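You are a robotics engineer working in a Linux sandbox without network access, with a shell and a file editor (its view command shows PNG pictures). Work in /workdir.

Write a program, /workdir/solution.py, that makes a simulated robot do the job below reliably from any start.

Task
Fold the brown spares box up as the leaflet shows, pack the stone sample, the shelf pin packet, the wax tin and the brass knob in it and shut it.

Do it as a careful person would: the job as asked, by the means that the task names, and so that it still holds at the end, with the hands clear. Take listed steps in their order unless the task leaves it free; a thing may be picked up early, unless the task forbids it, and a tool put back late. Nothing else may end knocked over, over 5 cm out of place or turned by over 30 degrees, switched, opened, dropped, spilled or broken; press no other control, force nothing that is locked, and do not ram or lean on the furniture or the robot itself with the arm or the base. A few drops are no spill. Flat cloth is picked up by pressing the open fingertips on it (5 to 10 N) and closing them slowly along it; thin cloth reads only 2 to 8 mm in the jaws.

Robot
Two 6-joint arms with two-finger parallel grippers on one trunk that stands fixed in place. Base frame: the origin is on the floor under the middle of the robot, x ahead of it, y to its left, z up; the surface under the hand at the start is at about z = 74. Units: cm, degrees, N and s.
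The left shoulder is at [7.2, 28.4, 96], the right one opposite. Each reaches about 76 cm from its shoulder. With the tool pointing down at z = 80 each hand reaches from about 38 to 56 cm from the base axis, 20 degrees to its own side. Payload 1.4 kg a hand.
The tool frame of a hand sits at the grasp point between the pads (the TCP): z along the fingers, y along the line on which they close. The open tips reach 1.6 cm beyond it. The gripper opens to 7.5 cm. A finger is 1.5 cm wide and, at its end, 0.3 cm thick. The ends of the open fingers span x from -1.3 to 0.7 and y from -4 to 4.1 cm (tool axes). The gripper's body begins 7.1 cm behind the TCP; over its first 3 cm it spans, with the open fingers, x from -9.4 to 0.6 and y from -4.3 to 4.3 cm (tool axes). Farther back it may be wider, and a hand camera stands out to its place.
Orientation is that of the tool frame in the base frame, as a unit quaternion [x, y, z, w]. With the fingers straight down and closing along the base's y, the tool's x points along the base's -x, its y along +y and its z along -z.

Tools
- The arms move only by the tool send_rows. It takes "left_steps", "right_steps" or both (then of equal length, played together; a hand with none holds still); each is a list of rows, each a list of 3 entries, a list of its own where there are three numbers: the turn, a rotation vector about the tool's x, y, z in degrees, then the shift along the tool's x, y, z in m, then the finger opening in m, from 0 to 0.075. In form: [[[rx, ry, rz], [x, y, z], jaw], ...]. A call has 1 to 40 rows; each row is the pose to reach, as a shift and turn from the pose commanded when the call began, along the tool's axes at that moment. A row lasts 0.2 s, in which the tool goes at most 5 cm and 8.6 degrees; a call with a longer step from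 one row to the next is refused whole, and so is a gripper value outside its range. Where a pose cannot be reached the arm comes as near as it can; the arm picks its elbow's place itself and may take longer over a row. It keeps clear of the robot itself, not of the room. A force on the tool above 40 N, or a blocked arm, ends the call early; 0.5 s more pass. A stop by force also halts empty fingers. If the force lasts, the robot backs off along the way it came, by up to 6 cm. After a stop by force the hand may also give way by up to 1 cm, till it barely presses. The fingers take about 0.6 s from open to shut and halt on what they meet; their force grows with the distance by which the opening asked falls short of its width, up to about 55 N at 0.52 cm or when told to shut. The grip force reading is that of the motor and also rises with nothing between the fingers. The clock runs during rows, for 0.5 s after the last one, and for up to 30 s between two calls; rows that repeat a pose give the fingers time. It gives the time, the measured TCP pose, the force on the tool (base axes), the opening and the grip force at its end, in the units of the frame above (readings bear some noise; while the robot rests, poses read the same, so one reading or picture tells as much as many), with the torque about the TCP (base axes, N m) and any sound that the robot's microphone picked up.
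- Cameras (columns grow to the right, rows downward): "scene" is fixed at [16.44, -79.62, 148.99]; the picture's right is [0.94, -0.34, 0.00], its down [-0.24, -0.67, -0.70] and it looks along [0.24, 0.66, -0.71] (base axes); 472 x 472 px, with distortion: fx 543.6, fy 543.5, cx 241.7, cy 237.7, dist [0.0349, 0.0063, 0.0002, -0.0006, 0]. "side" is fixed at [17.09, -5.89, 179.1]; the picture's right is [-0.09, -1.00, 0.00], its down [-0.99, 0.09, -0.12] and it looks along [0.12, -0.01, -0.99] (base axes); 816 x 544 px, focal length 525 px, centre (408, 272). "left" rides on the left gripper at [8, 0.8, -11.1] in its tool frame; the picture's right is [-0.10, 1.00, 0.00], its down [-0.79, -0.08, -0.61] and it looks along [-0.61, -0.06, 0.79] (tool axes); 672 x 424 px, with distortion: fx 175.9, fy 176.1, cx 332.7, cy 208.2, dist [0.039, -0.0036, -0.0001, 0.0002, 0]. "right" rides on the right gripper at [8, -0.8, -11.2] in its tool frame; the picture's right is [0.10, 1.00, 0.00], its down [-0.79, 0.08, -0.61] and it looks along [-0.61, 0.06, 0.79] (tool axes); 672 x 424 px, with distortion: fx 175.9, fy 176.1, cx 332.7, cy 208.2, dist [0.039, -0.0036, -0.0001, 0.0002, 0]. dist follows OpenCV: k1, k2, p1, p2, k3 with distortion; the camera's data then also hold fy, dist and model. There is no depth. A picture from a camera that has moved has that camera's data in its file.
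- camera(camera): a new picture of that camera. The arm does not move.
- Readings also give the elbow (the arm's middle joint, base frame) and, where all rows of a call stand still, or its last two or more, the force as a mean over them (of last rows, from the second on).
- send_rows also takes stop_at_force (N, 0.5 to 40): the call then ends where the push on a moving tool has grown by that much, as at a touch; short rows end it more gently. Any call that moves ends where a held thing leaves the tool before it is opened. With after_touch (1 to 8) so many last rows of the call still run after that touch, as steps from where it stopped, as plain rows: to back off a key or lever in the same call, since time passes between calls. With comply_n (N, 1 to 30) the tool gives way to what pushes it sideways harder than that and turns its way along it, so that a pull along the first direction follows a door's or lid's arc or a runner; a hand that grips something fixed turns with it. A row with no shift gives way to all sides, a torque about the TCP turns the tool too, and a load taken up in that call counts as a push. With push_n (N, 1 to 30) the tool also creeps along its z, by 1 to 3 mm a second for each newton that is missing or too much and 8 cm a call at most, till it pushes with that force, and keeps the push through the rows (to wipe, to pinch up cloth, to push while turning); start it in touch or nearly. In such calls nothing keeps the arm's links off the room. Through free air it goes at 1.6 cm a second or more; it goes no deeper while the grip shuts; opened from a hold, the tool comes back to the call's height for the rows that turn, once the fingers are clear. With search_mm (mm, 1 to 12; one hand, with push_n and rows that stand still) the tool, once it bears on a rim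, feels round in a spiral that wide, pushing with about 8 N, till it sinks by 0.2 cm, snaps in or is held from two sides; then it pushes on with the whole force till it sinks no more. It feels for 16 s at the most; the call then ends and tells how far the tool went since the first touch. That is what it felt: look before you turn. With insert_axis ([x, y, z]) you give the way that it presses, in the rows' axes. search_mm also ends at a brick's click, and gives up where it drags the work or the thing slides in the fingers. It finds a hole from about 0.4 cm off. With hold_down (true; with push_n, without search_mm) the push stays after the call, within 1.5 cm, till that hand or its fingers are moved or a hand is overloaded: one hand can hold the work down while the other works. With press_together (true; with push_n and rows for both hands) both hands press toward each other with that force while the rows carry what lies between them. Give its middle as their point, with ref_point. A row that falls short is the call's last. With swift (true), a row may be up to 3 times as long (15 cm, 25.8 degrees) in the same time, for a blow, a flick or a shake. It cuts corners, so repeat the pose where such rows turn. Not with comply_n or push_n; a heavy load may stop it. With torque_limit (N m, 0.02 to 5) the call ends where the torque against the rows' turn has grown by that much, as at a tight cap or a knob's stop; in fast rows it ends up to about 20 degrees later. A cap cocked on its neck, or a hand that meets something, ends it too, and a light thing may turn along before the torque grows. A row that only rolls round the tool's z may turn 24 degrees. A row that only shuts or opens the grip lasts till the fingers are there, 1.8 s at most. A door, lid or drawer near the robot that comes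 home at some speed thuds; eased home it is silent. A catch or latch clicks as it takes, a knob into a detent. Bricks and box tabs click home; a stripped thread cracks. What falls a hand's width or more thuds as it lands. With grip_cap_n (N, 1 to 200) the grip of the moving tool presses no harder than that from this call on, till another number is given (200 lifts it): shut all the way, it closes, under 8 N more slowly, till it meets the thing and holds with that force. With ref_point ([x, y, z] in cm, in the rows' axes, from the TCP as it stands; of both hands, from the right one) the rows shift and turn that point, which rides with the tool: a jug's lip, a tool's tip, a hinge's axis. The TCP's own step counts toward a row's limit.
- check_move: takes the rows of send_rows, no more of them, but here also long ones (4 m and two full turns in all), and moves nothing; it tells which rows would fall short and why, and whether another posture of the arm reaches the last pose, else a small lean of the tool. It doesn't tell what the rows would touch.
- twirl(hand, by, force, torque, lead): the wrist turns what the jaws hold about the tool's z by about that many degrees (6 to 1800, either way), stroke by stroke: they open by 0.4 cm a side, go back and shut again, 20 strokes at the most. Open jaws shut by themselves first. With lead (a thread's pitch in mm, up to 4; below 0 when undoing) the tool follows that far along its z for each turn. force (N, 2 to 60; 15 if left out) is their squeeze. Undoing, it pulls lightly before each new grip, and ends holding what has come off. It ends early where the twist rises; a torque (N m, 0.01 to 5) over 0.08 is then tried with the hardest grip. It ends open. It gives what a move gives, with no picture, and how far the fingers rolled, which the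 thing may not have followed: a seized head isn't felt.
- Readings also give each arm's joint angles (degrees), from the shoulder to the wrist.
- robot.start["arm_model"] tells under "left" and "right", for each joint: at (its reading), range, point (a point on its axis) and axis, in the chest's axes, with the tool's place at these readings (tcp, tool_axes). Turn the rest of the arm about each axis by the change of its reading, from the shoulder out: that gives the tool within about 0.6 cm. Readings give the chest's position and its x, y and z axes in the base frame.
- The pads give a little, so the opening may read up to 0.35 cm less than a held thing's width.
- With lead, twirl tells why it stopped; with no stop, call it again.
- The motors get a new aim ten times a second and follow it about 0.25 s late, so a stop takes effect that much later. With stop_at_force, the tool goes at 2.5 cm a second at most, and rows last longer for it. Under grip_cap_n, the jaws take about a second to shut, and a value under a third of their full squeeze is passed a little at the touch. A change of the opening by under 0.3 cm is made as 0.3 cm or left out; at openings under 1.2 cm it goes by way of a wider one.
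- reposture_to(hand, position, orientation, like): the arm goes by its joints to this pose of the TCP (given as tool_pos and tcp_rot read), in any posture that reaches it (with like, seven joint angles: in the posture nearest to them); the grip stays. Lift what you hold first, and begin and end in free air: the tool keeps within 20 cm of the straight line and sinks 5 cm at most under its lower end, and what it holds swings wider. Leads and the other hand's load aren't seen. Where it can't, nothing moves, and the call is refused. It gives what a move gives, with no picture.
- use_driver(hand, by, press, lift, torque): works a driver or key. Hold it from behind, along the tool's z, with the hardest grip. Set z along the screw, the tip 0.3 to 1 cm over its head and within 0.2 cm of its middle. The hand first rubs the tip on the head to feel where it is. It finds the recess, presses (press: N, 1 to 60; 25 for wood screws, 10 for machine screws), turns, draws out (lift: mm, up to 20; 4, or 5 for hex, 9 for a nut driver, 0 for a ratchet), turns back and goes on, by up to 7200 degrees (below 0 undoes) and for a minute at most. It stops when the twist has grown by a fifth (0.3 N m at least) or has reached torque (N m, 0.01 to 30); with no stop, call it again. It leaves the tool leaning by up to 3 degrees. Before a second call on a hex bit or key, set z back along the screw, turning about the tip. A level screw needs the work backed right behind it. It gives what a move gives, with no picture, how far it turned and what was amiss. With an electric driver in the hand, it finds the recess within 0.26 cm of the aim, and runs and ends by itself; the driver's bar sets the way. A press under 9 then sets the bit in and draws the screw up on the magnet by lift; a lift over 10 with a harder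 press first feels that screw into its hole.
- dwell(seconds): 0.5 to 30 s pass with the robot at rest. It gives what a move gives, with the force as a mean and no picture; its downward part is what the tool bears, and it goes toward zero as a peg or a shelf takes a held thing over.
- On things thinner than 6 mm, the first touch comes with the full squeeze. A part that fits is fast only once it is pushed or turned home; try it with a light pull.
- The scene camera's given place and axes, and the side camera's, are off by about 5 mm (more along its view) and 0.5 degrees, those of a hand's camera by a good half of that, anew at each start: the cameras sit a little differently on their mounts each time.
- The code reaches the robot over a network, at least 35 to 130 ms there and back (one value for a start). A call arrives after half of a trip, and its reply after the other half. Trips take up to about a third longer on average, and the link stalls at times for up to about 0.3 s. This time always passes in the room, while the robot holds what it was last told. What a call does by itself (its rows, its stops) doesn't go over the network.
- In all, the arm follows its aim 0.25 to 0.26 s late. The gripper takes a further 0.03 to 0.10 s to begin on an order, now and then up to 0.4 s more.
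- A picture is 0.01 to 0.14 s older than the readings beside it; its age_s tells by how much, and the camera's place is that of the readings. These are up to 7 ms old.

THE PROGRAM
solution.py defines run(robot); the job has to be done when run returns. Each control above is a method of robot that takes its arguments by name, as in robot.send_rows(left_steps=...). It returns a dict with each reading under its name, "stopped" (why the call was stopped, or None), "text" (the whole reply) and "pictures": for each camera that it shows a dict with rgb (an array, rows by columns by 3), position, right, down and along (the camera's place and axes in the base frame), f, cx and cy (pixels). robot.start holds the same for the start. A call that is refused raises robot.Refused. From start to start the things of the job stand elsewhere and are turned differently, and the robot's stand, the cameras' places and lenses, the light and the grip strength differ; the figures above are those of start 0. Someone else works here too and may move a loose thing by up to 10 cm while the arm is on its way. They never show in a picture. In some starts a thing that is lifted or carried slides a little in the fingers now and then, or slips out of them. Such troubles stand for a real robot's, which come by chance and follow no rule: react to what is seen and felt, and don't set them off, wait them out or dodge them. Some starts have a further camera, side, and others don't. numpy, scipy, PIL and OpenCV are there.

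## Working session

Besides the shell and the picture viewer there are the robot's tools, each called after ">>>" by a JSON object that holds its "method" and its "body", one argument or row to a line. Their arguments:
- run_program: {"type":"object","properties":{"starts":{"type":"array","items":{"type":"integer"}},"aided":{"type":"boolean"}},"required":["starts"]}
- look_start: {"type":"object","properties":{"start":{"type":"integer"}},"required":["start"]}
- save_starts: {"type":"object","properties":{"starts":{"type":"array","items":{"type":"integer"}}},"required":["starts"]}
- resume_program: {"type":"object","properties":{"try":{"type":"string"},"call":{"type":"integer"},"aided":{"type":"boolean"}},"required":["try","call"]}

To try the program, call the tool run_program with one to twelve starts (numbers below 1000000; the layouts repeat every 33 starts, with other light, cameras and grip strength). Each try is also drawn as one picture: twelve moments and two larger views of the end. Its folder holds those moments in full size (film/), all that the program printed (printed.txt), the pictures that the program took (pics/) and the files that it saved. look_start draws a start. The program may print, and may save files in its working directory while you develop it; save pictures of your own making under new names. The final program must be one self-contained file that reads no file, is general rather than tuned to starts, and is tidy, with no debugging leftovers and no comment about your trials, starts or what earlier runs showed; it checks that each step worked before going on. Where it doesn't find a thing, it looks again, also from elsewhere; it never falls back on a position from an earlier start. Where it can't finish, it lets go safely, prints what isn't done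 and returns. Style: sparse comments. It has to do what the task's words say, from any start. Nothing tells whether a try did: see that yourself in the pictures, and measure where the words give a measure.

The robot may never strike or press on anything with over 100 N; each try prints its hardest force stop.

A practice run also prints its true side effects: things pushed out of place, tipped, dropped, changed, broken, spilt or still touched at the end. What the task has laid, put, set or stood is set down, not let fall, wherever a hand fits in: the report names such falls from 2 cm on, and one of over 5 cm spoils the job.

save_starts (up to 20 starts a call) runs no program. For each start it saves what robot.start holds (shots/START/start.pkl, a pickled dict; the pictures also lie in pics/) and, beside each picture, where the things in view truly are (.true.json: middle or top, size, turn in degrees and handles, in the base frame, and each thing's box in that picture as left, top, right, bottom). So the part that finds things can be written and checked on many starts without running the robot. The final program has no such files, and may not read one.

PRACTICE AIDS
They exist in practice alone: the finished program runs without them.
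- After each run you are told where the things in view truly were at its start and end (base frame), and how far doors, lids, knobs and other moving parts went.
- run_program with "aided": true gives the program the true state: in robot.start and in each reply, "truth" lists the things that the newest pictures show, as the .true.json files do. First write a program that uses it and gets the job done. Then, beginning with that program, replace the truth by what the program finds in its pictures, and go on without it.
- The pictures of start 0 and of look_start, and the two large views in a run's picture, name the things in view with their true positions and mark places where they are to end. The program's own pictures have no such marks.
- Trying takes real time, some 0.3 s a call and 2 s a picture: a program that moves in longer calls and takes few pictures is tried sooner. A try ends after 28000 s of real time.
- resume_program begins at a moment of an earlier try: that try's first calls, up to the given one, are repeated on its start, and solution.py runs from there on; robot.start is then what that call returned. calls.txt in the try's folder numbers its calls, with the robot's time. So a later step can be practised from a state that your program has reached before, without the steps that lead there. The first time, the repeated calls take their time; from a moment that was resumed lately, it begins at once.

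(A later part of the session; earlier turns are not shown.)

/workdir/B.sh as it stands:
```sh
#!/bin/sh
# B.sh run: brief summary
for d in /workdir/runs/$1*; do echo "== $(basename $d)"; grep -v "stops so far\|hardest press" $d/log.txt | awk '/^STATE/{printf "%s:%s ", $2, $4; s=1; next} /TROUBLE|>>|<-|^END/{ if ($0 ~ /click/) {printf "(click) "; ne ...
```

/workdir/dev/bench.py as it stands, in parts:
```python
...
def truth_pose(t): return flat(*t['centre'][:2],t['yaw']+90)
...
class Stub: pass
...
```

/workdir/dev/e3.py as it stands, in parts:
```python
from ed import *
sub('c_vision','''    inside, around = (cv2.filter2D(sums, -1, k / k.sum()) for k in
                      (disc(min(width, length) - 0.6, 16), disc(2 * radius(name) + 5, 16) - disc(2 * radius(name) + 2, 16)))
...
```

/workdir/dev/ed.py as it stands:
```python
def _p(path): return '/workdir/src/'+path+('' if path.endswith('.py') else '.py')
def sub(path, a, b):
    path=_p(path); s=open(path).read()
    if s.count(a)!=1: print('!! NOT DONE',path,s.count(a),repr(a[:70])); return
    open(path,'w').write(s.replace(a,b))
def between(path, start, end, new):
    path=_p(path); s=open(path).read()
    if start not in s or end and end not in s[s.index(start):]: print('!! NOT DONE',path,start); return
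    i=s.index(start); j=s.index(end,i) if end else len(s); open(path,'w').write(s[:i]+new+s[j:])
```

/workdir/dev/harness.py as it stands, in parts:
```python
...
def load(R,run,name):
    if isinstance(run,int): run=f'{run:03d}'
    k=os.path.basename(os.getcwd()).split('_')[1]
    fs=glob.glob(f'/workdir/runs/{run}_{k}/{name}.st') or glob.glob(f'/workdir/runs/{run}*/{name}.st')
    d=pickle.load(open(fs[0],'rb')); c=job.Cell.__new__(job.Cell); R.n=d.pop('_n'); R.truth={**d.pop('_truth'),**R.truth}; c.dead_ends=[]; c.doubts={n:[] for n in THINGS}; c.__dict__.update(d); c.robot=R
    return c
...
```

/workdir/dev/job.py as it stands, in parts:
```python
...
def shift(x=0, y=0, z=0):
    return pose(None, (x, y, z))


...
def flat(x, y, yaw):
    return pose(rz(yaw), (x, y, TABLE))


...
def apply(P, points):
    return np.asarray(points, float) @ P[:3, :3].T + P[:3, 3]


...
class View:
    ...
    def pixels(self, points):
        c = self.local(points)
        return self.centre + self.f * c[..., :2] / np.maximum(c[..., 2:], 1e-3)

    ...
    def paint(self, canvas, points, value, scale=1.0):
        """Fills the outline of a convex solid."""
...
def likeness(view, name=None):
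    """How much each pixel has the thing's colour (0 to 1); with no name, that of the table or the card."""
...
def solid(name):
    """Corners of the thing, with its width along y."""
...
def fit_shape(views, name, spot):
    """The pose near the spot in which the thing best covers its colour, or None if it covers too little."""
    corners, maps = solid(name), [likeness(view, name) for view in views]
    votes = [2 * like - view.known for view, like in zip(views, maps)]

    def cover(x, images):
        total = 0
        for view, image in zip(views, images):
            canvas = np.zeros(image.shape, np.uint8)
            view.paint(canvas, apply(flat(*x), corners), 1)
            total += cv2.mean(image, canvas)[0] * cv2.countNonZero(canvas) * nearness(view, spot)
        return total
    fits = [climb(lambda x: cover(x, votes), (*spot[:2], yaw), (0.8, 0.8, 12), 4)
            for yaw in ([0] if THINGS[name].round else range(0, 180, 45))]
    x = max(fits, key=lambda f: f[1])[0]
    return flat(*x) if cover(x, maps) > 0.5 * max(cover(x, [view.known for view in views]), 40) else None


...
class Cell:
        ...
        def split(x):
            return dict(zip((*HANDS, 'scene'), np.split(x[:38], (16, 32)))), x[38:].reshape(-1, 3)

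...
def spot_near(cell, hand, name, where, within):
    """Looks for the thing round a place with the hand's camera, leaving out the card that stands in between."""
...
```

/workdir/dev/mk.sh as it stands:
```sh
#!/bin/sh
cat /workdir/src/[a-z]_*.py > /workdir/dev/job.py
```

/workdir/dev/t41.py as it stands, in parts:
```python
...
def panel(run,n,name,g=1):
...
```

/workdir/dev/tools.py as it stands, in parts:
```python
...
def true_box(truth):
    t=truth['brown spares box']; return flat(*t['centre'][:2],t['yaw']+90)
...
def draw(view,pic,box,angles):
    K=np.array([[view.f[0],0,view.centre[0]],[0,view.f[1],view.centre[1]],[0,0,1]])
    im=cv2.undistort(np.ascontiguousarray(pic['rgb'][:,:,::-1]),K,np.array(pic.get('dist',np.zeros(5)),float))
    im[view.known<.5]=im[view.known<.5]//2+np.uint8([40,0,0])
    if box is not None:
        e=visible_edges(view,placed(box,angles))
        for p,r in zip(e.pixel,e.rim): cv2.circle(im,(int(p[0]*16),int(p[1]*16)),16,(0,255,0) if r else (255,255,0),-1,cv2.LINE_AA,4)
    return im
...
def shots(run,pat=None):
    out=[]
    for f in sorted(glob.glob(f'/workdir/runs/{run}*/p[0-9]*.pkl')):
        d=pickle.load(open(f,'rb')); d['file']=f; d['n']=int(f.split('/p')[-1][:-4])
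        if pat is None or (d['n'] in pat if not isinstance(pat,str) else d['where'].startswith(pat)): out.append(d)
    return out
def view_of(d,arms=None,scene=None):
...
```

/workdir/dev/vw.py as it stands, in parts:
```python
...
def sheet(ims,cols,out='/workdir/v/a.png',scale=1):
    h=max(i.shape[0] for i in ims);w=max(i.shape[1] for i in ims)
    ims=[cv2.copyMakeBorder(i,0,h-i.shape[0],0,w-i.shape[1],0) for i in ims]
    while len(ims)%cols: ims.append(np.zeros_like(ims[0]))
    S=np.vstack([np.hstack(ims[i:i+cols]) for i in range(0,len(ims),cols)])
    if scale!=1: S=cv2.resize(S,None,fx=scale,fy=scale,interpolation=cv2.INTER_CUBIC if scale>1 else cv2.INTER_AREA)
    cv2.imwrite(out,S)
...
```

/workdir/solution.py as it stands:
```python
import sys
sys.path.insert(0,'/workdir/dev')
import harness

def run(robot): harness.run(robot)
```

>>> {"method": "run_program", "body": {
  "starts": [78,85,86,89],
  "aided": true
}}

```text
start 78: the program ran to its end; ended at 815 s after 420 calls; force stops 0; side effects: none; picture: runs/085_start78/film.png
truly, at the start (base frame, cm): brown spares box middle [40.7, 5.8, 74.1], turned -77.0 degrees; stone sample middle [33.4, 39.8, 74.9], turned 47.0 degrees; brown spares box inside top [40.8, 5.9, 74.2], turned -77.0 degrees; shelf pin packet middle [56.6, 31.2, 74.9], turned -147.0 degrees; wax tin middle [40.9, -30.2, 74.9], turned 85.0 degrees; brass knob middle [43.1, -22.9, 75.0], turned -22.0 degrees; brown spares box right front ear middle [34.3, -8.7, 74.1], turned to -0.0 degrees (shut 90.0, open 0.0); brown spares box left side middle [37.8, 18.2, 74.1], turned to 0.0 degrees (shut 90.0, open 0.0); brown spares box left front ear middle [28.4, 16.0, 74.1], turned to -0.0 degrees (shut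 90.0, open 0.0); brown spares box right side middle [43.7, -6.5, 74.1], turned to 0.0 degrees (shut 90.0, open 0.0); brown spares box wall top middle [28.7, 3.0, 74.1], turned to -0.0 degrees (shut 90.0, open 0.0); brown spares box front wall middle [31.4, 3.6, 74.1], turned to -0.0 degrees (shut 90.0, open 0.0); brown spares box inner wall middle [25.9, 2.3, 74.1], turned to -0.0 degrees (shut 90.0, open 0.0); brown spares box left back ear middle [47.0, 20.4, 74.1], turned to 0.0 degrees (shut 90.0, open 0.0); brown spares box right back ear middle [52.9, -4.3, 74.1], turned to 0.0 degrees (shut 90.0, open 0.0); brown spares box back wall middle [50.0, 8.1, 74.1], turned to -0.0 degrees (shut 90.0, open 0.0)
truly, at the end (base frame, cm): brown spares box middle [38.6, -0.6, 74.1], turned -91.0 degrees; stone sample middle [41.1, 3.9, 75.1], turned -2.0 degrees; shelf pin packet middle [36.0, 4.5, 75.1], turned 89.0 degrees; wax tin middle [40.9, -5.4, 75.1], turned 174.0 degrees; brass knob middle [35.8, -5.8, 75.2], turned -34.0 degrees; brown spares box left lid wing middle [39.0, 9.0, 77.0], turned to 94.0 degrees (shut 90.0, open 0.0); brown spares box left side middle [38.9, 9.5, 76.7], turned to 89.4 degrees (shut 90.0, open 0.0); brown spares box right lid wing middle [38.5, -10.1, 77.0], turned to 96.6 degrees (shut 90.0, open 0.0); brown spares box left front ear middle [32.1, 6.8, 76.7], turned to 89.6 degrees (shut 90.0, open 0.0); brown spares box right side middle [38.4, -10.7, 76.7], turned to 89.4 degrees (shut 90.0, open 0.0); brown spares box right front ear middle [31.7, -7.6, 76.7], turned to 89.6 degrees (shut 90.0, open 0.0); brown spares box wall top middle [31.9, -0.4, 79.3], turned to 90.3 degrees (shut 90.0, open 0.0); brown spares box lid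 middle [39.0, -0.6, 79.0], turned to 92.7 degrees (shut 90.0, open 0.0); brown spares box left back ear middle [45.6, 6.6, 76.7], turned to 89.6 degrees (shut 90.0, open 0.0); brown spares box inner wall middle [32.2, -0.4, 76.7], turned to 88.9 degrees (shut 90.0, open 0.0); brown spares box front wall middle [31.7, -0.4, 76.7], turned to 89.5 degrees (shut 90.0, open 0.0)
truly, parts that move: brown spares box right front ear turns from 90 (shut) to 0 (open) degrees: -0 at the start, -26.5 to 145.8 on the way, 89.6 at the end; brown spares box left side turns from 90 (shut) to 0 (open) degrees: 0 at the start, 0 to 149 on the way, 89.4 at the end; brown spares box left front ear turns from 90 (shut) to 0 (open) degrees: -0 at the start, -27.7 to 145.3 on the way, 89.6 at the end; brown spares box right side turns from 90 (shut) to 0 (open) degrees: 0 at the start, 0 to 148.6 on the way, 89.4 at the end; brown spares box wall top turns from 90 (shut) to 0 (open) degrees: -0 at the start, -0 to 138.2 on the way, 90.3 at the end; brown spares box front wall turns from 90 (shut) to 0 (open) degrees: -0 at the start, -0 to 90.6 on the way, 89.5 at the end; brown spares box inner wall turns from 90 (shut) to 0 (open) degrees: -0 at the start, -0 to 103.7 on the way, 88.9 at the end; brown spares box left back ear turns from 90 (shut) to 0 (open) degrees: 0 at the start, -27.7 to 146.5 on the way, 89.6 at the end

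start 85: the program ran to its end; ended at 863 s after 452 calls; force stops 0; side effects: none; picture: runs/085_start85/film.png
truly, at the start (base frame, cm): brown spares box middle [37.6, -1.3, 74.1], turned -105.0 degrees; stone sample middle [29.5, 30.1, 74.9], turned -86.0 degrees; brown spares box inside top [37.7, -1.4, 74.2], turned -105.0 degrees; shelf pin packet middle [42.8, 22.3, 74.9], turned -89.0 degrees; wax tin middle [43.4, -35.6, 74.9], turned -105.0 degrees; brass knob middle [28.2, -22.6, 75.0], turned -46.0 degrees; brown spares box right side middle [34.2, -13.6, 74.1], turned to 0.0 degrees (shut 90.0, open 0.0); brown spares box right front ear middle [24.9, -11.0, 74.1], turned to -0.0 degrees (shut 90.0, open 0.0); brown spares box left front ear middle [31.7, 13.5, 74.1], turned to -0.0 degrees (shut 90.0, open 0.0); brown spares box right back ear middle [43.4, -16.1, 74.1], turned to 0.0 degrees (shut 90.0, open 0.0); brown spares box left side middle [41.0, 10.9, 74.1], turned to 0.0 degrees (shut 90.0, open 0.0); brown spares box front wall middle [28.4, 1.2, 74.1], turned to -0.0 degrees (shut 90.0, open 0.0); brown spares box wall top middle [25.6, 2.0, 74.1], turned to -0.0 degrees (shut 90.0, open 0.0); brown spares box inner wall middle [22.9, 2.7, 74.1], turned to -0.0 degrees (shut 90.0, open 0.0); brown spares box back wall middle [46.8, -3.9, 74.1], turned to -0.0 degrees (shut 90.0, open 0.0); brown spares box left back ear middle [50.1, 8.4, 74.1], turned to 0.0 degrees (shut 90.0, open 0.0)
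truly, at the end (base frame, cm): brown spares box middle [39.3, 0.1, 74.1], turned -90.0 degrees; stone sample middle [41.4, 5.0, 75.1], turned 177.0 degrees; brown spares box inside top [39.4, 0.1, 74.2], turned -90.0 degrees; shelf pin packet middle [36.3, 5.2, 75.1], turned -91.0 degrees; wax tin middle [41.5, -4.2, 75.1], turned 0.0 degrees; brass knob middle [36.6, -5.0, 75.2], turned -89.0 degrees; brown spares box left lid wing middle [39.4, 9.6, 77.0], turned to 96.0 degrees (shut 90.0, open 0.0); brown spares box left side middle [39.3, 10.2, 76.7], turned to 89.4 degrees (shut 90.0, open 0.0); brown spares box right lid wing middle [39.3, -9.4, 77.0], turned to 96.0 degrees (shut 90.0, open 0.0); brown spares box right side middle [39.2, -10.0, 76.7], turned to 89.4 degrees (shut 90.0, open 0.0); brown spares box left front ear middle [32.6, 7.3, 76.7], turned to 89.6 degrees (shut 90.0, open 0.0); brown spares box right front ear middle [32.5, -7.1, 76.7], turned to 89.6 degrees (shut 90.0, open 0.0); brown spares box wall top middle [32.5, 0.1, 79.3], turned to 89.5 degrees (shut 90.0, open 0.0); brown spares box lid middle [39.6, 0.1, 79.0], turned to 92.7 degrees (shut 90.0, open 0.0); brown spares box left back ear middle [46.0, 7.4, 76.7], turned to 89.6 degrees (shut 90.0, open 0.0); brown spares box inner wall middle [32.8, 0.1, 76.7], turned to 89.7 degrees (shut 90.0, open 0.0)
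truly, parts that move: brown spares box right side turns from 90 (shut) to 0 (open) degrees: 0 at the start, 0 to 145.1 on the way, 89.4 at the end; brown spares box right front ear turns from 90 (shut) to 0 (open) degrees: -0 at the start, -15.3 to 145.4 on the way, 89.6 at the end; brown spares box left front ear turns from 90 (shut) to 0 (open) degrees: -0 at the start, -29.5 to 145.2 on the way, 89.6 at the end; brown spares box right back ear turns from 90 (shut) to 0 (open) degrees: 0 at the start, -15.2 to 146.7 on the way, 89.6 at the end; brown spares box left side turns from 90 (shut) to 0 (open) degrees: 0 at the start, 0 to 150.6 on the way, 89.4 at the end; brown spares box front wall turns from 90 (shut) to 0 (open) degrees: -0 at the start, -0 to 90.5 on the way, 89.5 at the end; brown spares box wall top turns from 90 (shut) to 0 (open) degrees: -0 at the start, -0 to 138.2 on the way, 89.5 at the end; brown spares box inner wall turns from 90 (shut) to 0 (open) degrees: -0 at the start, -0 to 104.6 on the way, 89.7 at the end

start 86: the program ran to its end; ended at 779 s after 410 calls; force stops 0; side effects: none; picture: runs/085_start86/film.png
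truly, at the start (base frame, cm): brown spares box middle [39.8, 2.2, 74.1], turned -87.0 degrees; stone sample middle [51.5, 29.1, 74.9], turned 168.0 degrees; brown spares box inside top [39.9, 2.2, 74.2], turned -87.0 degrees; shelf pin packet middle [28.4, 32.3, 74.9], turned 86.0 degrees; wax tin middle [52.0, -23.3, 74.9], turned 22.0 degrees; brass knob middle [44.9, -22.9, 75.0], turned -74.0 degrees; brown spares box left side middle [39.1, 14.9, 74.1], turned to 0.0 degrees (shut 90.0, open 0.0); brown spares box left front ear middle [29.4, 14.3, 74.1], turned to -0.0 degrees (shut 90.0, open 0.0); brown spares box left back ear middle [48.6, 15.4, 74.1], turned to 0.0 degrees (shut 90.0, open 0.0); brown spares box right front ear middle [30.9, -11.0, 74.1], turned to -0.0 degrees (shut 90.0, open 0.0); brown spares box right side middle [40.6, -10.5, 74.1], turned to 0.0 degrees (shut 90.0, open 0.0); brown spares box front wall middle [30.3, 1.6, 74.1], turned to -0.0 degrees (shut 90.0, open 0.0); brown spares box wall top middle [27.4, 1.4, 74.1], turned to -0.0 degrees (shut 90.0, open 0.0); brown spares box inner wall middle [24.6, 1.3, 74.1], turned to -0.0 degrees (shut 90.0, open 0.0); brown spares box back wall middle [49.4, 2.7, 74.1], turned to -0.0 degrees (shut 90.0, open 0.0); brown spares box left lid wing middle [58.2, 15.0, 74.1], turned to 0.0 degrees (shut 90.0, open 0.0)
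truly, at the end (base frame, cm): brown spares box middle [38.6, 0.3, 74.1], turned -91.0 degrees; brown spares box inside top [38.8, 0.3, 74.2], turned -91.0 degrees; shelf pin packet middle [35.8, 5.5, 75.1], turned 88.0 degrees; wax tin middle [40.7, -4.4, 75.1], turned 65.0 degrees; brass knob middle [35.5, -5.2, 75.2], turned -77.0 degrees; brown spares box left lid wing middle [38.8, 9.8, 77.0], turned to 96.7 degrees (shut 90.0, open 0.0); brown spares box left side middle [38.7, 10.4, 76.7], turned to 89.4 degrees (shut 90.0, open 0.0); brown spares box right lid wing middle [38.7, -9.3, 77.0], turned to 95.5 degrees (shut 90.0, open 0.0); brown spares box right side middle [38.6, -9.8, 76.7], turned to 89.4 degrees (shut 90.0, open 0.0); brown spares box left front ear middle [32.0, 7.6, 76.7], turned to 89.6 degrees (shut 90.0, open 0.0); brown spares box right front ear middle [31.8, -6.8, 76.7], turned to 89.6 degrees (shut 90.0, open 0.0); brown spares box wall top middle [31.9, 0.4, 79.3], turned to 89.5 degrees (shut 90.0, open 0.0); brown spares box lid middle [39.0, 0.3, 79.0], turned to 92.7 degrees (shut 90.0, open 0.0); brown spares box left back ear middle [45.5, 7.6, 76.7], turned to 89.6 degrees (shut 90.0, open 0.0); brown spares box right back ear middle [45.3, -7.1, 76.7], turned to 89.6 degrees (shut 90.0, open 0.0); brown spares box inner wall middle [32.2, 0.4, 76.7], turned to 89.7 degrees (shut 90.0, open 0.0)
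truly, parts that move: brown spares box left side turns from 90 (shut) to 0 (open) degrees: 0 at the start, 0 to 148.9 on the way, 89.4 at the end; brown spares box left front ear turns from 90 (shut) to 0 (open) degrees: -0 at the start, -27.3 to 145.7 on the way, 89.6 at the end; brown spares box left back ear turns from 90 (shut) to 0 (open) degrees: 0 at the start, -27.2 to 146 on the way, 89.6 at the end; brown spares box right front ear turns from 90 (shut) to 0 (open) degrees: -0 at the start, -26.6 to 145 on the way, 89.6 at the end; brown spares box right side turns from 90 (shut) to 0 (open) degrees: 0 at the start, 0 to 148.6 on the way, 89.4 at the end; brown spares box front wall turns from 90 (shut) to 0 (open) degrees: -0 at the start, -0 to 90.2 on the way, 89.5 at the end; brown spares box wall top turns from 90 (shut) to 0 (open) degrees: -0 at the start, -0 to 138.9 on the way, 89.5 at the end; brown spares box inner wall turns from 90 (shut) to 0 (open) degrees: -0 at the start, -0 to 105.4 on the way, 89.7 at the end

start 89: the program ran to its end; ended at 876 s after 455 calls; force stops 0; side effects: none; picture: runs/085_start89/film.png
truly, at the start (base frame, cm): brown spares box middle [39.1, 3.3, 74.1], turned -87.0 degrees; stone sample middle [30.2, 27.3, 74.9], turned 141.0 degrees; brown spares box inside top [39.2, 3.3, 74.2], turned -87.0 degrees; shelf pin packet middle [42.7, 30.9, 74.9], turned -20.0 degrees; wax tin middle [51.6, -18.9, 74.9], turned -76.0 degrees; brass knob middle [42.5, -22.5, 75.0], turned 91.0 degrees; brown spares box left front ear middle [28.9, 15.5, 74.1], turned to -0.0 degrees (shut 90.0, open 0.0); brown spares box left side middle [38.5, 16.0, 74.1], turned to 0.0 degrees (shut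 90.0, open 0.0); brown spares box front wall middle [29.5, 2.9, 74.1], turned to -0.0 degrees (shut 90.0, open 0.0); brown spares box wall top middle [26.7, 2.7, 74.1], turned to -0.0 degrees (shut 90.0, open 0.0); brown spares box inner wall middle [23.9, 2.6, 74.1], turned to -0.0 degrees (shut 90.0, open 0.0); brown spares box left back ear middle [48.0, 16.4, 74.1], turned to 0.0 degrees (shut 90.0, open 0.0); brown spares box back wall middle [48.7, 3.7, 74.1], turned to -0.0 degrees (shut 90.0, open 0.0); brown spares box right front ear middle [30.0, -9.8, 74.1], turned to -0.0 degrees (shut 90.0, open 0.0); brown spares box right side middle [39.7, -9.4, 74.1], turned to 0.0 degrees (shut 90.0, open 0.0); brown spares box left lid wing middle [57.7, 15.9, 74.1], turned to 0.0 degrees (shut 90.0, open 0.0)
truly, at the end (base frame, cm): brown spares box middle [39.4, 0.1, 74.1], turned -90.0 degrees; stone sample middle [41.1, 4.9, 75.1], turned -1.0 degrees; brown spares box inside top [39.5, 0.1, 74.2], turned -90.0 degrees; wax tin middle [41.7, -5.5, 75.1], turned 27.0 degrees; brass knob middle [36.6, 1.9, 75.2], turned 83.0 degrees; brown spares box right lid wing middle [39.5, -9.4, 77.0], turned to 96.6 degrees (shut 90.0, open 0.0); brown spares box right side middle [39.4, -10.0, 76.7], turned to 89.4 degrees (shut 90.0, open 0.0); brown spares box left lid wing middle [39.6, 9.7, 77.0], turned to 93.7 degrees (shut 90.0, open 0.0); brown spares box left side middle [39.5, 10.2, 76.7], turned to 89.4 degrees (shut 90.0, open 0.0); brown spares box left front ear middle [32.7, 7.3, 76.7], turned to 89.6 degrees (shut 90.0, open 0.0); brown spares box right front ear middle [32.6, -7.1, 76.7], turned to 89.6 degrees (shut 90.0, open 0.0); brown spares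 box wall top middle [32.7, 0.1, 79.3], turned to 88.5 degrees (shut 90.0, open 0.0); brown spares box lid middle [39.8, 0.1, 79.0], turned to 93.4 degrees (shut 90.0, open 0.0); brown spares box right back ear middle [46.1, -7.3, 76.7], turned to 89.6 degrees (shut 90.0, open 0.0); brown spares box left back ear middle [46.2, 7.4, 76.7], turned to 89.6 degrees (shut 90.0, open 0.0); brown spares box inner wall middle [32.9, 0.1, 76.7], turned to 90.7 degrees (shut 90.0, open 0.0)
truly, parts that move: brown spares box left front ear turns from 90 (shut) to 0 (open) degrees: -0 at the start, -27.7 to 145.3 on the way, 89.6 at the end; brown spares box left side turns from 90 (shut) to 0 (open) degrees: 0 at the start, 0 to 149.6 on the way, 89.4 at the end; brown spares box front wall turns from 90 (shut) to 0 (open) degrees: -0 at the start, -0 to 90.4 on the way, 89.5 at the end; brown spares box wall top turns from 90 (shut) to 0 (open) degrees: -0 at the start, -0 to 137.4 on the way, 88.5 at the end; brown spares box inner wall turns from 90 (shut) to 0 (open) degrees: -0 at the start, -0 to 106.7 on the way, 90.7 at the end; brown spares box left back ear turns from 90 (shut) to 0 (open) degrees: 0 at the start, -27.7 to 146.8 on the way, 89.6 at the end; brown spares box back wall turns from 90 (shut) to 0 (open) degrees: -0 at the start, -2.1 to 90.5 on the way, 89.3 at the end; brown spares box right front ear turns from 90 (shut) to 0 (open) degrees: -0 at the start, -21.1 to 146.4 on the way, 89.6 at the end
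```

```bash
cd /workdir; ./dev/mk.sh; cp dev/job.py dev/job_085.py; cp -r src dev/src_085; cp dev/job_085.py solution.py; ./B.sh 085; for d in runs/085*; do echo $d; grep THING $d/log.txt | awk '{printf "%s %s %s; ", $2, ($3=="None"?"NONE":$5), $6}'; echo; done
```

```text
== 085_start78
survey:16 clear:43 lay:57 close:77 sideR:95 sideL:114 room:114 earsL:141 earsR:168 tip:182 crease:204 
   >> stopped in row 3 (left hand): the held thing left the tool; the commanded pose is now the measured one
(click) roll:235 back:252 up:262 wingL:277 wingR:292 flap:316 stone:332 pin:347 wax:362 brass:377 shut:420 
END t 815 real 1295 calls 420
== 085_start85
survey:16 
   >> stopped in row 8 (right hand): the held thing left the tool; the commanded pose is now the measured one
TROUBLE clear the table round it: the brass knob slipped out of the fingers
clear:63 lay:77 close:97 sideR:116 sideL:134 room:134 earsL:174 earsR:201 tip:215 crease:237 (click) roll:267 back:284 up:294 wingL:309 wingR:324 flap:348 stone:364 pin:379 wax:394 brass:409 shut:452 
END t 863 real 1332 calls 452
== 085_start86
survey:16 clear:48 lay:48 close:68 sideR:85 sideL:105 room:105 earsL:132 earsR:159 tip:173 crease:195 (click) roll:225 back:242 up:252 wingL:267 wingR:282 flap:306 stone:322 pin:337 wax:352 brass:367 shut:410 
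END t 779 real 1227 calls 410
== 085_start89
survey:16 clear:56 lay:56 close:76 sideR:113 sideL:132 room:132 earsL:172 earsR:199 tip:213 crease:235 (click) roll:270 back:287 up:297 wingL:312 wingR:327 flap:351 stone:367 pin:382 wax:397 brass:412 shut:455 
END t 876 real 1372 calls 455
runs/085_start78
sample 0.0,0.3 6; packet -0.1,0.2 0; tin 0.1,-0.1 0; knob 0.2,0.2 0; packet 0.2,0.8 0; packet 0.1,0.8 2; packet 0.0,0.6 1; knob 0.3,0.4 0; knob 0.5,0.4 0; knob 0.3,0.1 0; sample 0.2,0.4 1; sample 0.4,0.3 1; sample 0.2,-0.6 0; packet 0.1,0.4 1; packet 0.1,0.3 0; packet 0.0,0.3 1; tin 0.1,-0.1 0; tin 0.1,-0.1 0; tin 0.0,0.1 0; knob 0.4,0.0 0; knob 0.4,0.0 0; knob -0.0,0.2 0; 
runs/085_start85
sample -0.3,0.1 0; packet -0.2,-0.1 -1; tin -0.9,-0.4 0; knob -0.7,-0.3 0; knob -0.5,-0.3 0; knob -0.7,-0.3 0; knob -0.8,-0.1 0; knob -0.6,-0.1 0; knob -0.8,-0.2 0; knob -0.6,-0.4 0; packet -0.3,-0.1 -1; packet -0.2,-0.1 0; packet -0.2,-0.0 0; sample 0.1,-0.1 -1; sample 0.3,0.0 2; sample -0.0,-1.0 0; packet -0.1,-0.2 0; packet -0.2,-0.3 0; packet -0.5,-0.3 1; tin -0.9,-0.6 0; tin -0.9,-0.6 0; tin -0.4,-0.4 0; knob -0.4,-0.5 0; knob -0.6,-0.5 0; knob -0.7,-0.3 0; 
runs/085_start86
sample 0.1,-0.4 2; packet 0.0,-0.1 2; tin -0.5,-0.4 0; knob -0.2,-0.4 0; tin -0.2,-0.7 0; tin -0.2,-0.7 0; tin -0.2,-0.7 0; tin -0.2,-0.7 0; tin -0.3,-0.8 0; knob -0.2,-0.5 0; knob -0.2,-0.5 0; knob -0.2,-0.5 0; sample 0.4,-0.1 -2; sample 0.4,0.1 0; sample 0.0,-1.3 0; packet 0.2,-0.1 0; packet 0.2,-0.2 2; packet -0.1,-0.5 0; tin -0.3,-0.8 0; tin -0.0,-0.8 0; tin -0.1,-0.2 0; knob 0.0,-0.4 0; knob -0.1,-0.4 0; knob -0.3,-0.4 0; 
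runs/085_start89
sample 0.1,-0.1 0; packet 0.1,-0.4 -1; tin -0.6,-0.6 0; knob -0.5,-0.4 0; sample 0.7,-0.0 -2; sample 0.9,-0.0 -2; sample 0.8,-0.3 0; knob -0.7,-0.4 0; knob -0.9,-0.4 0; knob -0.8,-0.6 0; tin -0.9,-0.6 0; tin -0.9,-0.6 0; tin -0.8,-0.7 0; sample 0.4,-0.3 -2; sample 0.6,-0.3 0; sample -0.0,-1.4 1; packet 0.3,-0.4 0; packet 0.3,-0.5 0; packet -0.3,-0.8 -2; tin -1.0,-0.9 0; tin -1.0,-0.9 0; tin -0.1,-0.6 0; knob -0.8,-0.6 0; knob -0.9,-0.4 0; knob -0.6,-0.2 0; 
```

```bash
cd /workdir/dev; cat > t48.py <<'E'
from bench import *
ims=[]
for run in ('085_start78','085_start85','085_start86','085_start89'):
    d=[d for d in shots(run,'spot_near') if d['angles']][2]; name='stone sample'
    v=view_of(d); T=d['truth']; W=truth_pose(T[name]); rel=inv(true_box(T))@W; W=d['box']@rel
    c=Stub(); c.box,c.angles=d['box'],d['angles']; c.shoot=lambda h:job.Shot(h,v,0,0,0)
    r=job.spot_near(c,d['cam'],name,W,4); print(run,d['n'],rel[:2,3],(inv(d['box'])@r)[:2,3],'box err',(inv(true_box(T))@d['box'])[:2,3])
    im=draw(v,d['p'],d['box'],d['angles']); lk=cv2.cvtColor(np.uint8(likeness(v,name)*255),cv2.COLOR_GRAY2BGR)
    for P,col in ((W,(0,255,0)),(r,(0,0,255))):
        h=cv2.convexHull(np.int32(v.pixels(apply(P,solid(name))))); cv2.polylines(lk,[h],True,col,1)
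    u,w=np.int32(v.pixels(W[:3,3])); M=np.float32([[1.8,0,150-1.8*u],[0,1.8,120-1.8*w]])
    ims.append(np.vstack([cv2.warpAffine(x,M,(300,240)) for x in (im,lk)]))
sheet(ims,4)
E
python3 t48.py
```

```text
085_start78 331 [2.24 4.58] [2.46 3.79] box err [0.19 0.21]
085_start85 363 [2.1 4.9] [2.51 4.21] box err [-0.48 -0.31]
085_start86 321 [2.22 4.54] [2.23 3.74] box err [-0.19 -0.5 ]
085_start89 366 [1.7 4.8] [2.02 3.91] box err [-0.39 -0.55]
```

View /workdir/v/a.png

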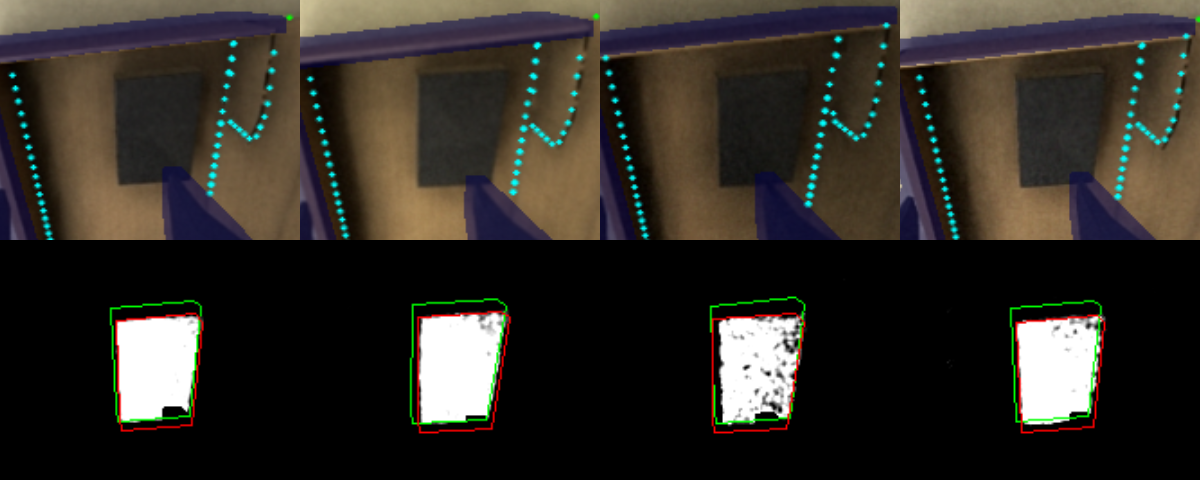

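```bash
cd /workdir/dev; cat > e1.py <<'E'
from ed import *
sub('c_vision','''    """The pose near the spot in which the thing best covers its colour, or None if it covers too little."""
    corners, maps = solid(name), [likeness(view, name) for view in views]
''','''    """The pose near the spot in which the thing, and above all its top, best covers its colour; or None."""
    corners, maps = solid(name), [likeness(view, name) for view in views]
    parts = corners, corners[corners[:, 2] > 1.5]
''')
sub('c_vision','''        for view, image in zip(views, images):
            canvas = np.zeros(image.shape, np.uint8)
            view.paint(canvas, apply(flat(*x), corners), 1)
''','''        for (view, image), part in product(zip(views, images), parts):
            canvas = np.zeros(image.shape, np.uint8)
            view.paint(canvas, apply(flat(*x), part), 1)
''')
E
PYTHONPATH=. python3 e1.py; ./mk.sh; python3 t48.py; time M=6 python3 bench.py near 1 stone,pin,knob; time M=6 python3 bench.py survey 1 stone,pin,knob
```

```text
085_start78 331 [2.24 4.58] [2.15 4.18] box err [0.19 0.21]
085_start85 363 [2.1 4.9] [2.41 4.5 ] box err [-0.48 -0.31]
085_start86 321 [2.22 4.54] [2.23 3.94] box err [-0.19 -0.5 ]
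085_start89 366 [1.7 4.8] [1.81 4.3 ] box err [-0.39 -0.55]
== gain 1.0
knob box n 33 none 0 off 0 sd [0.14 0.1  0.  ]
knob table n 203 none 2 off 10 sd [0.63 0.36 0.  ] 061s4/p032:2.1,0.7,0 061s4/p042:2.0,0.7,0 063s37/p034:2.3,0.9,0 063s37/p376:1.7,0.8,0 063s60/p372:-1.6,-1.0,0 077s76/p019:-
packet box n 129 none 0 off 0 sd [0.19 0.29 1.84]
packet table n 211 none 0 off 2 sd [0.46 0.4  1.25] 063s59/p045:0.8,0.9,-90 063s65/p321:-1.8,0.2,-2
sample box n 113 none 0 off 2 sd [0.22 0.34 2.27] 061s9/p409:2.0,0.6,-19 071s59/p487:1.1,0.9,88
sample table n 187 none 0 off 2 sd [0.43 0.39 1.56] 077s69/p354:-1.7,0.7,0 077s69/p356:-1.7,0.8,1
== gain 1.0
knob all n 33 none 0 off 0 sd [0.61 0.34 0.  ]
knob first n 33 none 0 off 0 sd [0.67 0.36 0.  ]
packet all n 33 none 0 off 0 sd [0.52 0.35 1.51]
packet first n 33 none 0 off 0 sd [0.56 0.37 2.32]
sample all n 33 none 0 off 0 sd [0.51 0.33 2.26]
sample first n 33 none 0 off 0 sd [0.58 0.33 3.04]
real	1m15.469s
user	2m7.690s
sys	0m10.658s

real	0m59.441s
user	1m37.487s
sys	0m1.960s
```

```bash
cd /workdir/dev; cat > t49.py <<'E'
from t41 import *
R=pickle.load(open('/tmp/bench_near_1.0.pkl','rb')); K='brass knob'
bad=[r[2] for r in R if r[0]==K and r[3] is None]; print(bad)
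# weakest knob covers
out=[]
for r in R:
    if r[0]==K:
        d=pickle.load(open('/workdir/runs/'+r[2],'rb')); v=view_of(d); W=truth_pose(d['truth'][K])
        if r[1]=='box': W=d['box']@inv(true_box(d['truth']))@W
        if r[3] is not None: W=shift(*r[3][:2])@W
        m=np.zeros(v.known.shape,np.uint8); v.paint(m,apply(W,solid(K)),1); out.append(((likeness(v,K)*m).sum()/(v.known*m).sum(),r[2]))
out.sort(); print(np.percentile([o[0] for o in out],[0,2,10,50]).round(2))
L=[(o[1].split('/')[0],int(o[1][-7:-4]),K) for o in out[:12:2]]; print(L)
sheet([panel(*a) for a in L],6)
E
python3 t49.py
```

```text
['077_start76/p019.pkl', '077_start76/p365.pkl']
[0.38 0.62 0.75 0.9 ]
[('077_start76', 19, 'brass knob'), ('077_start76', 378, 'brass knob'), ('077_start76', 32, 'brass knob'), ('077_start76', 21, 'brass knob'), ('077_start76', 380, 'brass knob'), ('077_start68', 398, 'brass knob')]
```

View /workdir/v/a.png

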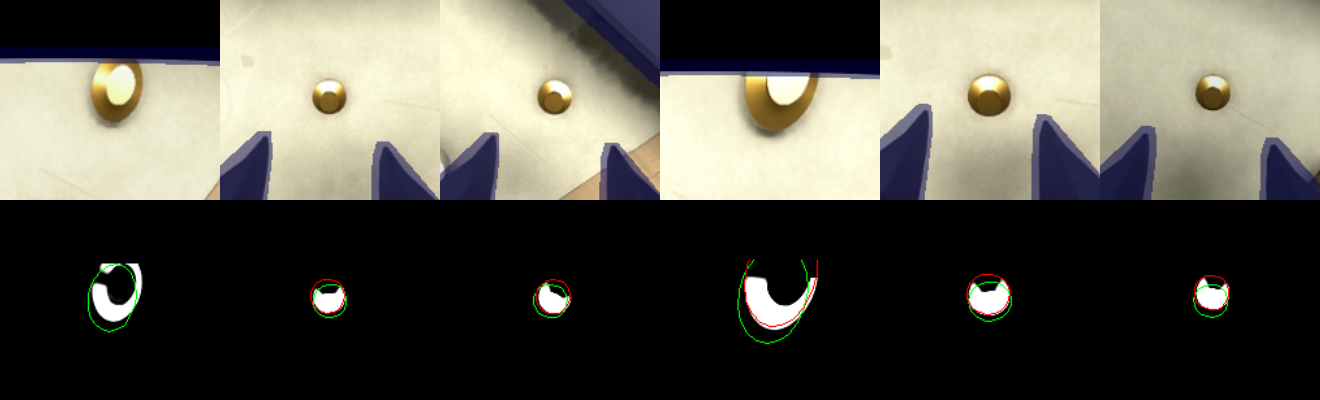

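```bash
cd /workdir/dev; cat > e1.py <<'E'
from ed import *
sub('c_vision',"cover(x, maps) > 0.5 * max(","cover(x, maps) > 0.35 * max(")
E
PYTHONPATH=. python3 e1.py; ./mk.sh; awk 'length>120{print FILENAME": "FNR}' ../src/*.py; python3 -m pyflakes job.py 2>&1 | head; python3 dry2.py flap shut 39.2 | cut -c1-100 | tr '\n' ';'; cp job.py job_086.py; rm -rf src_085 job_085.py; cp -r ../src src_086; cp job_086.py ../solution.py; wc -l ../solution.py
```

```text
python3.13: No module named pyflakes
flap 39;slot ('left', 'stone sample') [ 2.4  4.1 90. ];stone 30;slot ('right', 'shelf pin packet') [-2.9 -4.9  0. ];pin 24;slot ('left', 'wax tin') [ 2.4 -2.7 90. ];wax 27;slot ('right', 'brass knob') [-2.9  1.2  0. ];brass 25;shut 61;2179 ../solution.py
```

>>> {"method": "run_program", "body": {
  "starts": [90,91]
}}

```text
start 90: the program ran to its end; ended at 1071 s after 572 calls; force stops 0; side effects: none; picture: runs/086_start90/film.png
truly, at the start (base frame, cm): brown spares box middle [30.8, 6.3, 74.1], turned -73.0 degrees; stone sample middle [45.1, 35.0, 74.9], turned 160.0 degrees; brown spares box inside top [30.9, 6.3, 74.2], turned -73.0 degrees; shelf pin packet middle [25.0, 40.8, 74.9], turned -128.0 degrees; wax tin middle [31.4, -22.9, 74.9], turned 50.0 degrees; brass knob middle [30.6, -11.6, 75.0], turned 65.0 degrees; brown spares box right front ear middle [25.2, -8.7, 74.1], turned to -0.0 degrees (shut 90.0, open 0.0); brown spares box left back ear middle [36.2, 21.1, 74.1], turned to 0.0 degrees (shut 90.0, open 0.0); brown spares box right side middle [34.5, -5.9, 74.1], turned to 0.0 degrees (shut 90.0, open 0.0); brown spares box left side middle [27.1, 18.4, 74.1], turned to 0.0 degrees (shut 90.0, open 0.0); brown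 spares box front wall middle [21.6, 3.5, 74.1], turned to -0.0 degrees (shut 90.0, open 0.0); brown spares box wall top middle [18.9, 2.7, 74.1], turned to -0.0 degrees (shut 90.0, open 0.0); brown spares box inner wall middle [16.2, 1.9, 74.1], turned to -0.0 degrees (shut 90.0, open 0.0); brown spares box left lid wing middle [45.7, 23.0, 74.1], turned to 0.0 degrees (shut 90.0, open 0.0); brown spares box back wall middle [40.0, 9.0, 74.1], turned to -0.0 degrees (shut 90.0, open 0.0); brown spares box right back ear middle [43.5, -3.1, 74.1], turned to 0.0 degrees (shut 90.0, open 0.0)
truly, at the end (base frame, cm): brown spares box middle [39.7, -0.3, 74.1], turned -91.0 degrees; shelf pin packet middle [36.5, -3.8, 75.1], turned -91.0 degrees; wax tin middle [41.9, -5.2, 75.1], turned 124.0 degrees; brown spares box right side middle [39.5, -10.4, 76.7], turned to 89.4 degrees (shut 90.0, open 0.0); brown spares box left side middle [39.8, 9.9, 76.7], turned to 89.4 degrees (shut 90.0, open 0.0); brown spares box right lid wing middle [39.6, -9.8, 77.0], turned to 96.7 degrees (shut 90.0, open 0.0); brown spares box left lid wing middle [39.9, 9.3, 77.0], turned to 94.8 degrees (shut 90.0, open 0.0); brown spares box left front ear middle [33.1, 7.1, 76.7], turned to 89.6 degrees (shut 90.0, open 0.0); brown spares box right front ear middle [32.8, -7.3, 76.7], turned to 89.6 degrees (shut 90.0, open 0.0); brown spares box right back ear middle [46.3, -7.7, 76.7], turned to 89.6 degrees (shut 90.0, open 0.0); brown spares box left back ear middle [46.5, 7.0, 76.7], turned to 89.6 degrees (shut 90.0, open 0.0); brown spares box wall top middle [32.9, -0.1, 79.3], turned to 89.6 degrees (shut 90.0, open 0.0); brown spares box lid middle [40.0, -0.3, 79.0], turned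 to 92.7 degrees (shut 90.0, open 0.0); brown spares box inner wall middle [33.2, -0.1, 76.7], turned to 89.6 degrees (shut 90.0, open 0.0); brown spares box front wall middle [32.7, -0.1, 76.7], turned to 89.5 degrees (shut 90.0, open 0.0); brown spares box lid flap middle [33.4, -0.1, 76.5], turned to 87.5 degrees (shut 90.0, open 0.0)
truly, parts that move: brown spares box right front ear turns from 90 (shut) to 0 (open) degrees: -0 at the start, -29.4 to 145.7 on the way, 89.6 at the end; brown spares box left back ear turns from 90 (shut) to 0 (open) degrees: 0 at the start, -27.7 to 146.2 on the way, 89.6 at the end; brown spares box right side turns from 90 (shut) to 0 (open) degrees: 0 at the start, 0 to 150.5 on the way, 89.4 at the end; brown spares box left side turns from 90 (shut) to 0 (open) degrees: 0 at the start, 0 to 149.8 on the way, 89.4 at the end; brown spares box front wall turns from 90 (shut) to 0 (open) degrees: -0 at the start, -0 to 90.5 on the way, 89.5 at the end; brown spares box wall top turns from 90 (shut) to 0 (open) degrees: -0 at the start, -0 to 135.6 on the way, 89.6 at the end; brown spares box inner wall turns from 90 (shut) to 0 (open) degrees: -0 at the start, -0 to 104.9 on the way, 89.6 at the end; brown spares box left lid wing turns from 90 (shut) to 0 (open) degrees: 0 at the start, -1.3 to 163.3 on the way, 94.8 at the end
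clear the table round it: the wax tin slipped out of the fingers
pack the shelf pin packet: the shelf pin packet slipped out of the fingers
pack the brass knob: the brass knob slipped out of the fingers
The box is folded, packed and shut.

start 91: the program ran to its end; ended at 852 s after 447 calls; force stops 0; side effects: none; picture: runs/086_start91/film.png
truly, at the start (base frame, cm): brown spares box middle [37.0, -5.9, 74.1], turned -78.0 degrees; stone sample middle [59.9, 15.8, 74.9], turned 20.0 degrees; brown spares box inside top [37.1, -5.9, 74.2], turned -78.0 degrees; shelf pin packet middle [34.7, 21.1, 74.9], turned 62.0 degrees; wax tin middle [34.1, -32.0, 74.9], turned 154.0 degrees; brass knob middle [50.6, -23.6, 75.0], turned -94.0 degrees; brown spares box right front ear middle [30.2, -20.3, 74.1], turned to -0.0 degrees (shut 90.0, open 0.0); brown spares box right side middle [39.6, -18.3, 74.1], turned to 0.0 degrees (shut 90.0, open 0.0); brown spares box front wall middle [27.6, -7.9, 74.1], turned to -0.0 degrees (shut 90.0, open 0.0); brown spares box wall top middle [24.8, -8.5, 74.1], turned to -0.0 degrees (shut 90.0, open 0.0); brown spares box inner wall middle [22.1, -9.1, 74.1], turned to -0.0 degrees (shut 90.0, open 0.0); brown spares box right back ear middle [48.9, -16.3, 74.1], turned to 0.0 degrees (shut 90.0, open 0.0); brown spares box back wall middle [46.3, -3.9, 74.1], turned to -0.0 degrees (shut 90.0, open 0.0); brown spares box right lid wing middle [58.1, -13.4, 74.1], turned to 0.0 degrees (shut 90.0, open 0.0); brown spares box left front ear middle [24.9, 4.5, 74.1], turned to -0.0 degrees (shut 90.0, open 0.0); brown spares box left side middle [34.3, 6.5, 74.1], turned to 0.0 degrees (shut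 90.0, open 0.0)
truly, at the end (base frame, cm): brown spares box middle [38.5, 0.0, 74.1], turned -91.0 degrees; stone sample middle [40.7, 4.1, 75.1], turned -1.0 degrees; brown spares box inside top [38.7, 0.0, 74.2], turned -91.0 degrees; shelf pin packet middle [35.8, 5.1, 75.1], turned 90.0 degrees; wax tin middle [40.7, -5.1, 75.1], turned -117.0 degrees; brass knob middle [35.7, -5.2, 75.2], turned -108.0 degrees; brown spares box right side middle [38.4, -10.2, 76.7], turned to 89.4 degrees (shut 90.0, open 0.0); brown spares box right lid wing middle [38.5, -9.6, 77.0], turned to 96.7 degrees (shut 90.0, open 0.0); brown spares box left side middle [38.7, 10.1, 76.7], turned to 89.4 degrees (shut 90.0, open 0.0); brown spares box left lid wing middle [38.8, 9.5, 77.0], turned to 95.6 degrees (shut 90.0, open 0.0); brown spares box right front ear middle [31.7, -7.1, 76.7], turned to 89.6 degrees (shut 90.0, open 0.0); brown spares box left front ear middle [31.9, 7.3, 76.7], turned to 89.6 degrees (shut 90.0, open 0.0); brown spares box right back ear middle [45.2, -7.5, 76.7], turned to 89.6 degrees (shut 90.0, open 0.0); brown spares box left back ear middle [45.4, 7.2, 76.7], turned to 89.6 degrees (shut 90.0, open 0.0); brown spares box wall top middle [31.8, 0.1, 79.3], turned to 89.1 degrees (shut 90.0, open 0.0); brown spares box lid middle [38.9, 0.0, 79.0], turned to 92.7 degrees (shut 90.0, open 0.0)
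truly, parts that move: brown spares box right front ear turns from 90 (shut) to 0 (open) degrees: -0 at the start, -30.8 to 146 on the way, 89.6 at the end; brown spares box right side turns from 90 (shut) to 0 (open) degrees: 0 at the start, 0 to 150.8 on the way, 89.4 at the end; brown spares box front wall turns from 90 (shut) to 0 (open) degrees: -0 at the start, -0.1 to 90.5 on the way, 89.5 at the end; brown spares box wall top turns from 90 (shut) to 0 (open) degrees: -0 at the start, -0 to 135.9 on the way, 89.1 at the end; brown spares box inner wall turns from 90 (shut) to 0 (open) degrees: -0 at the start, -0 to 105.9 on the way, 90.1 at the end; brown spares box right back ear turns from 90 (shut) to 0 (open) degrees: 0 at the start, -30.7 to 145.6 on the way, 89.6 at the end; brown spares box back wall turns from 90 (shut) to 0 (open) degrees: -0 at the start, -2 to 90.5 on the way, 90 at the end; brown spares box right lid wing turns from 90 (shut) to 0 (open) degrees: 0 at the start, 0 to 166.2 on the way, 96.7 at the end
The box is folded, packed and shut.
```

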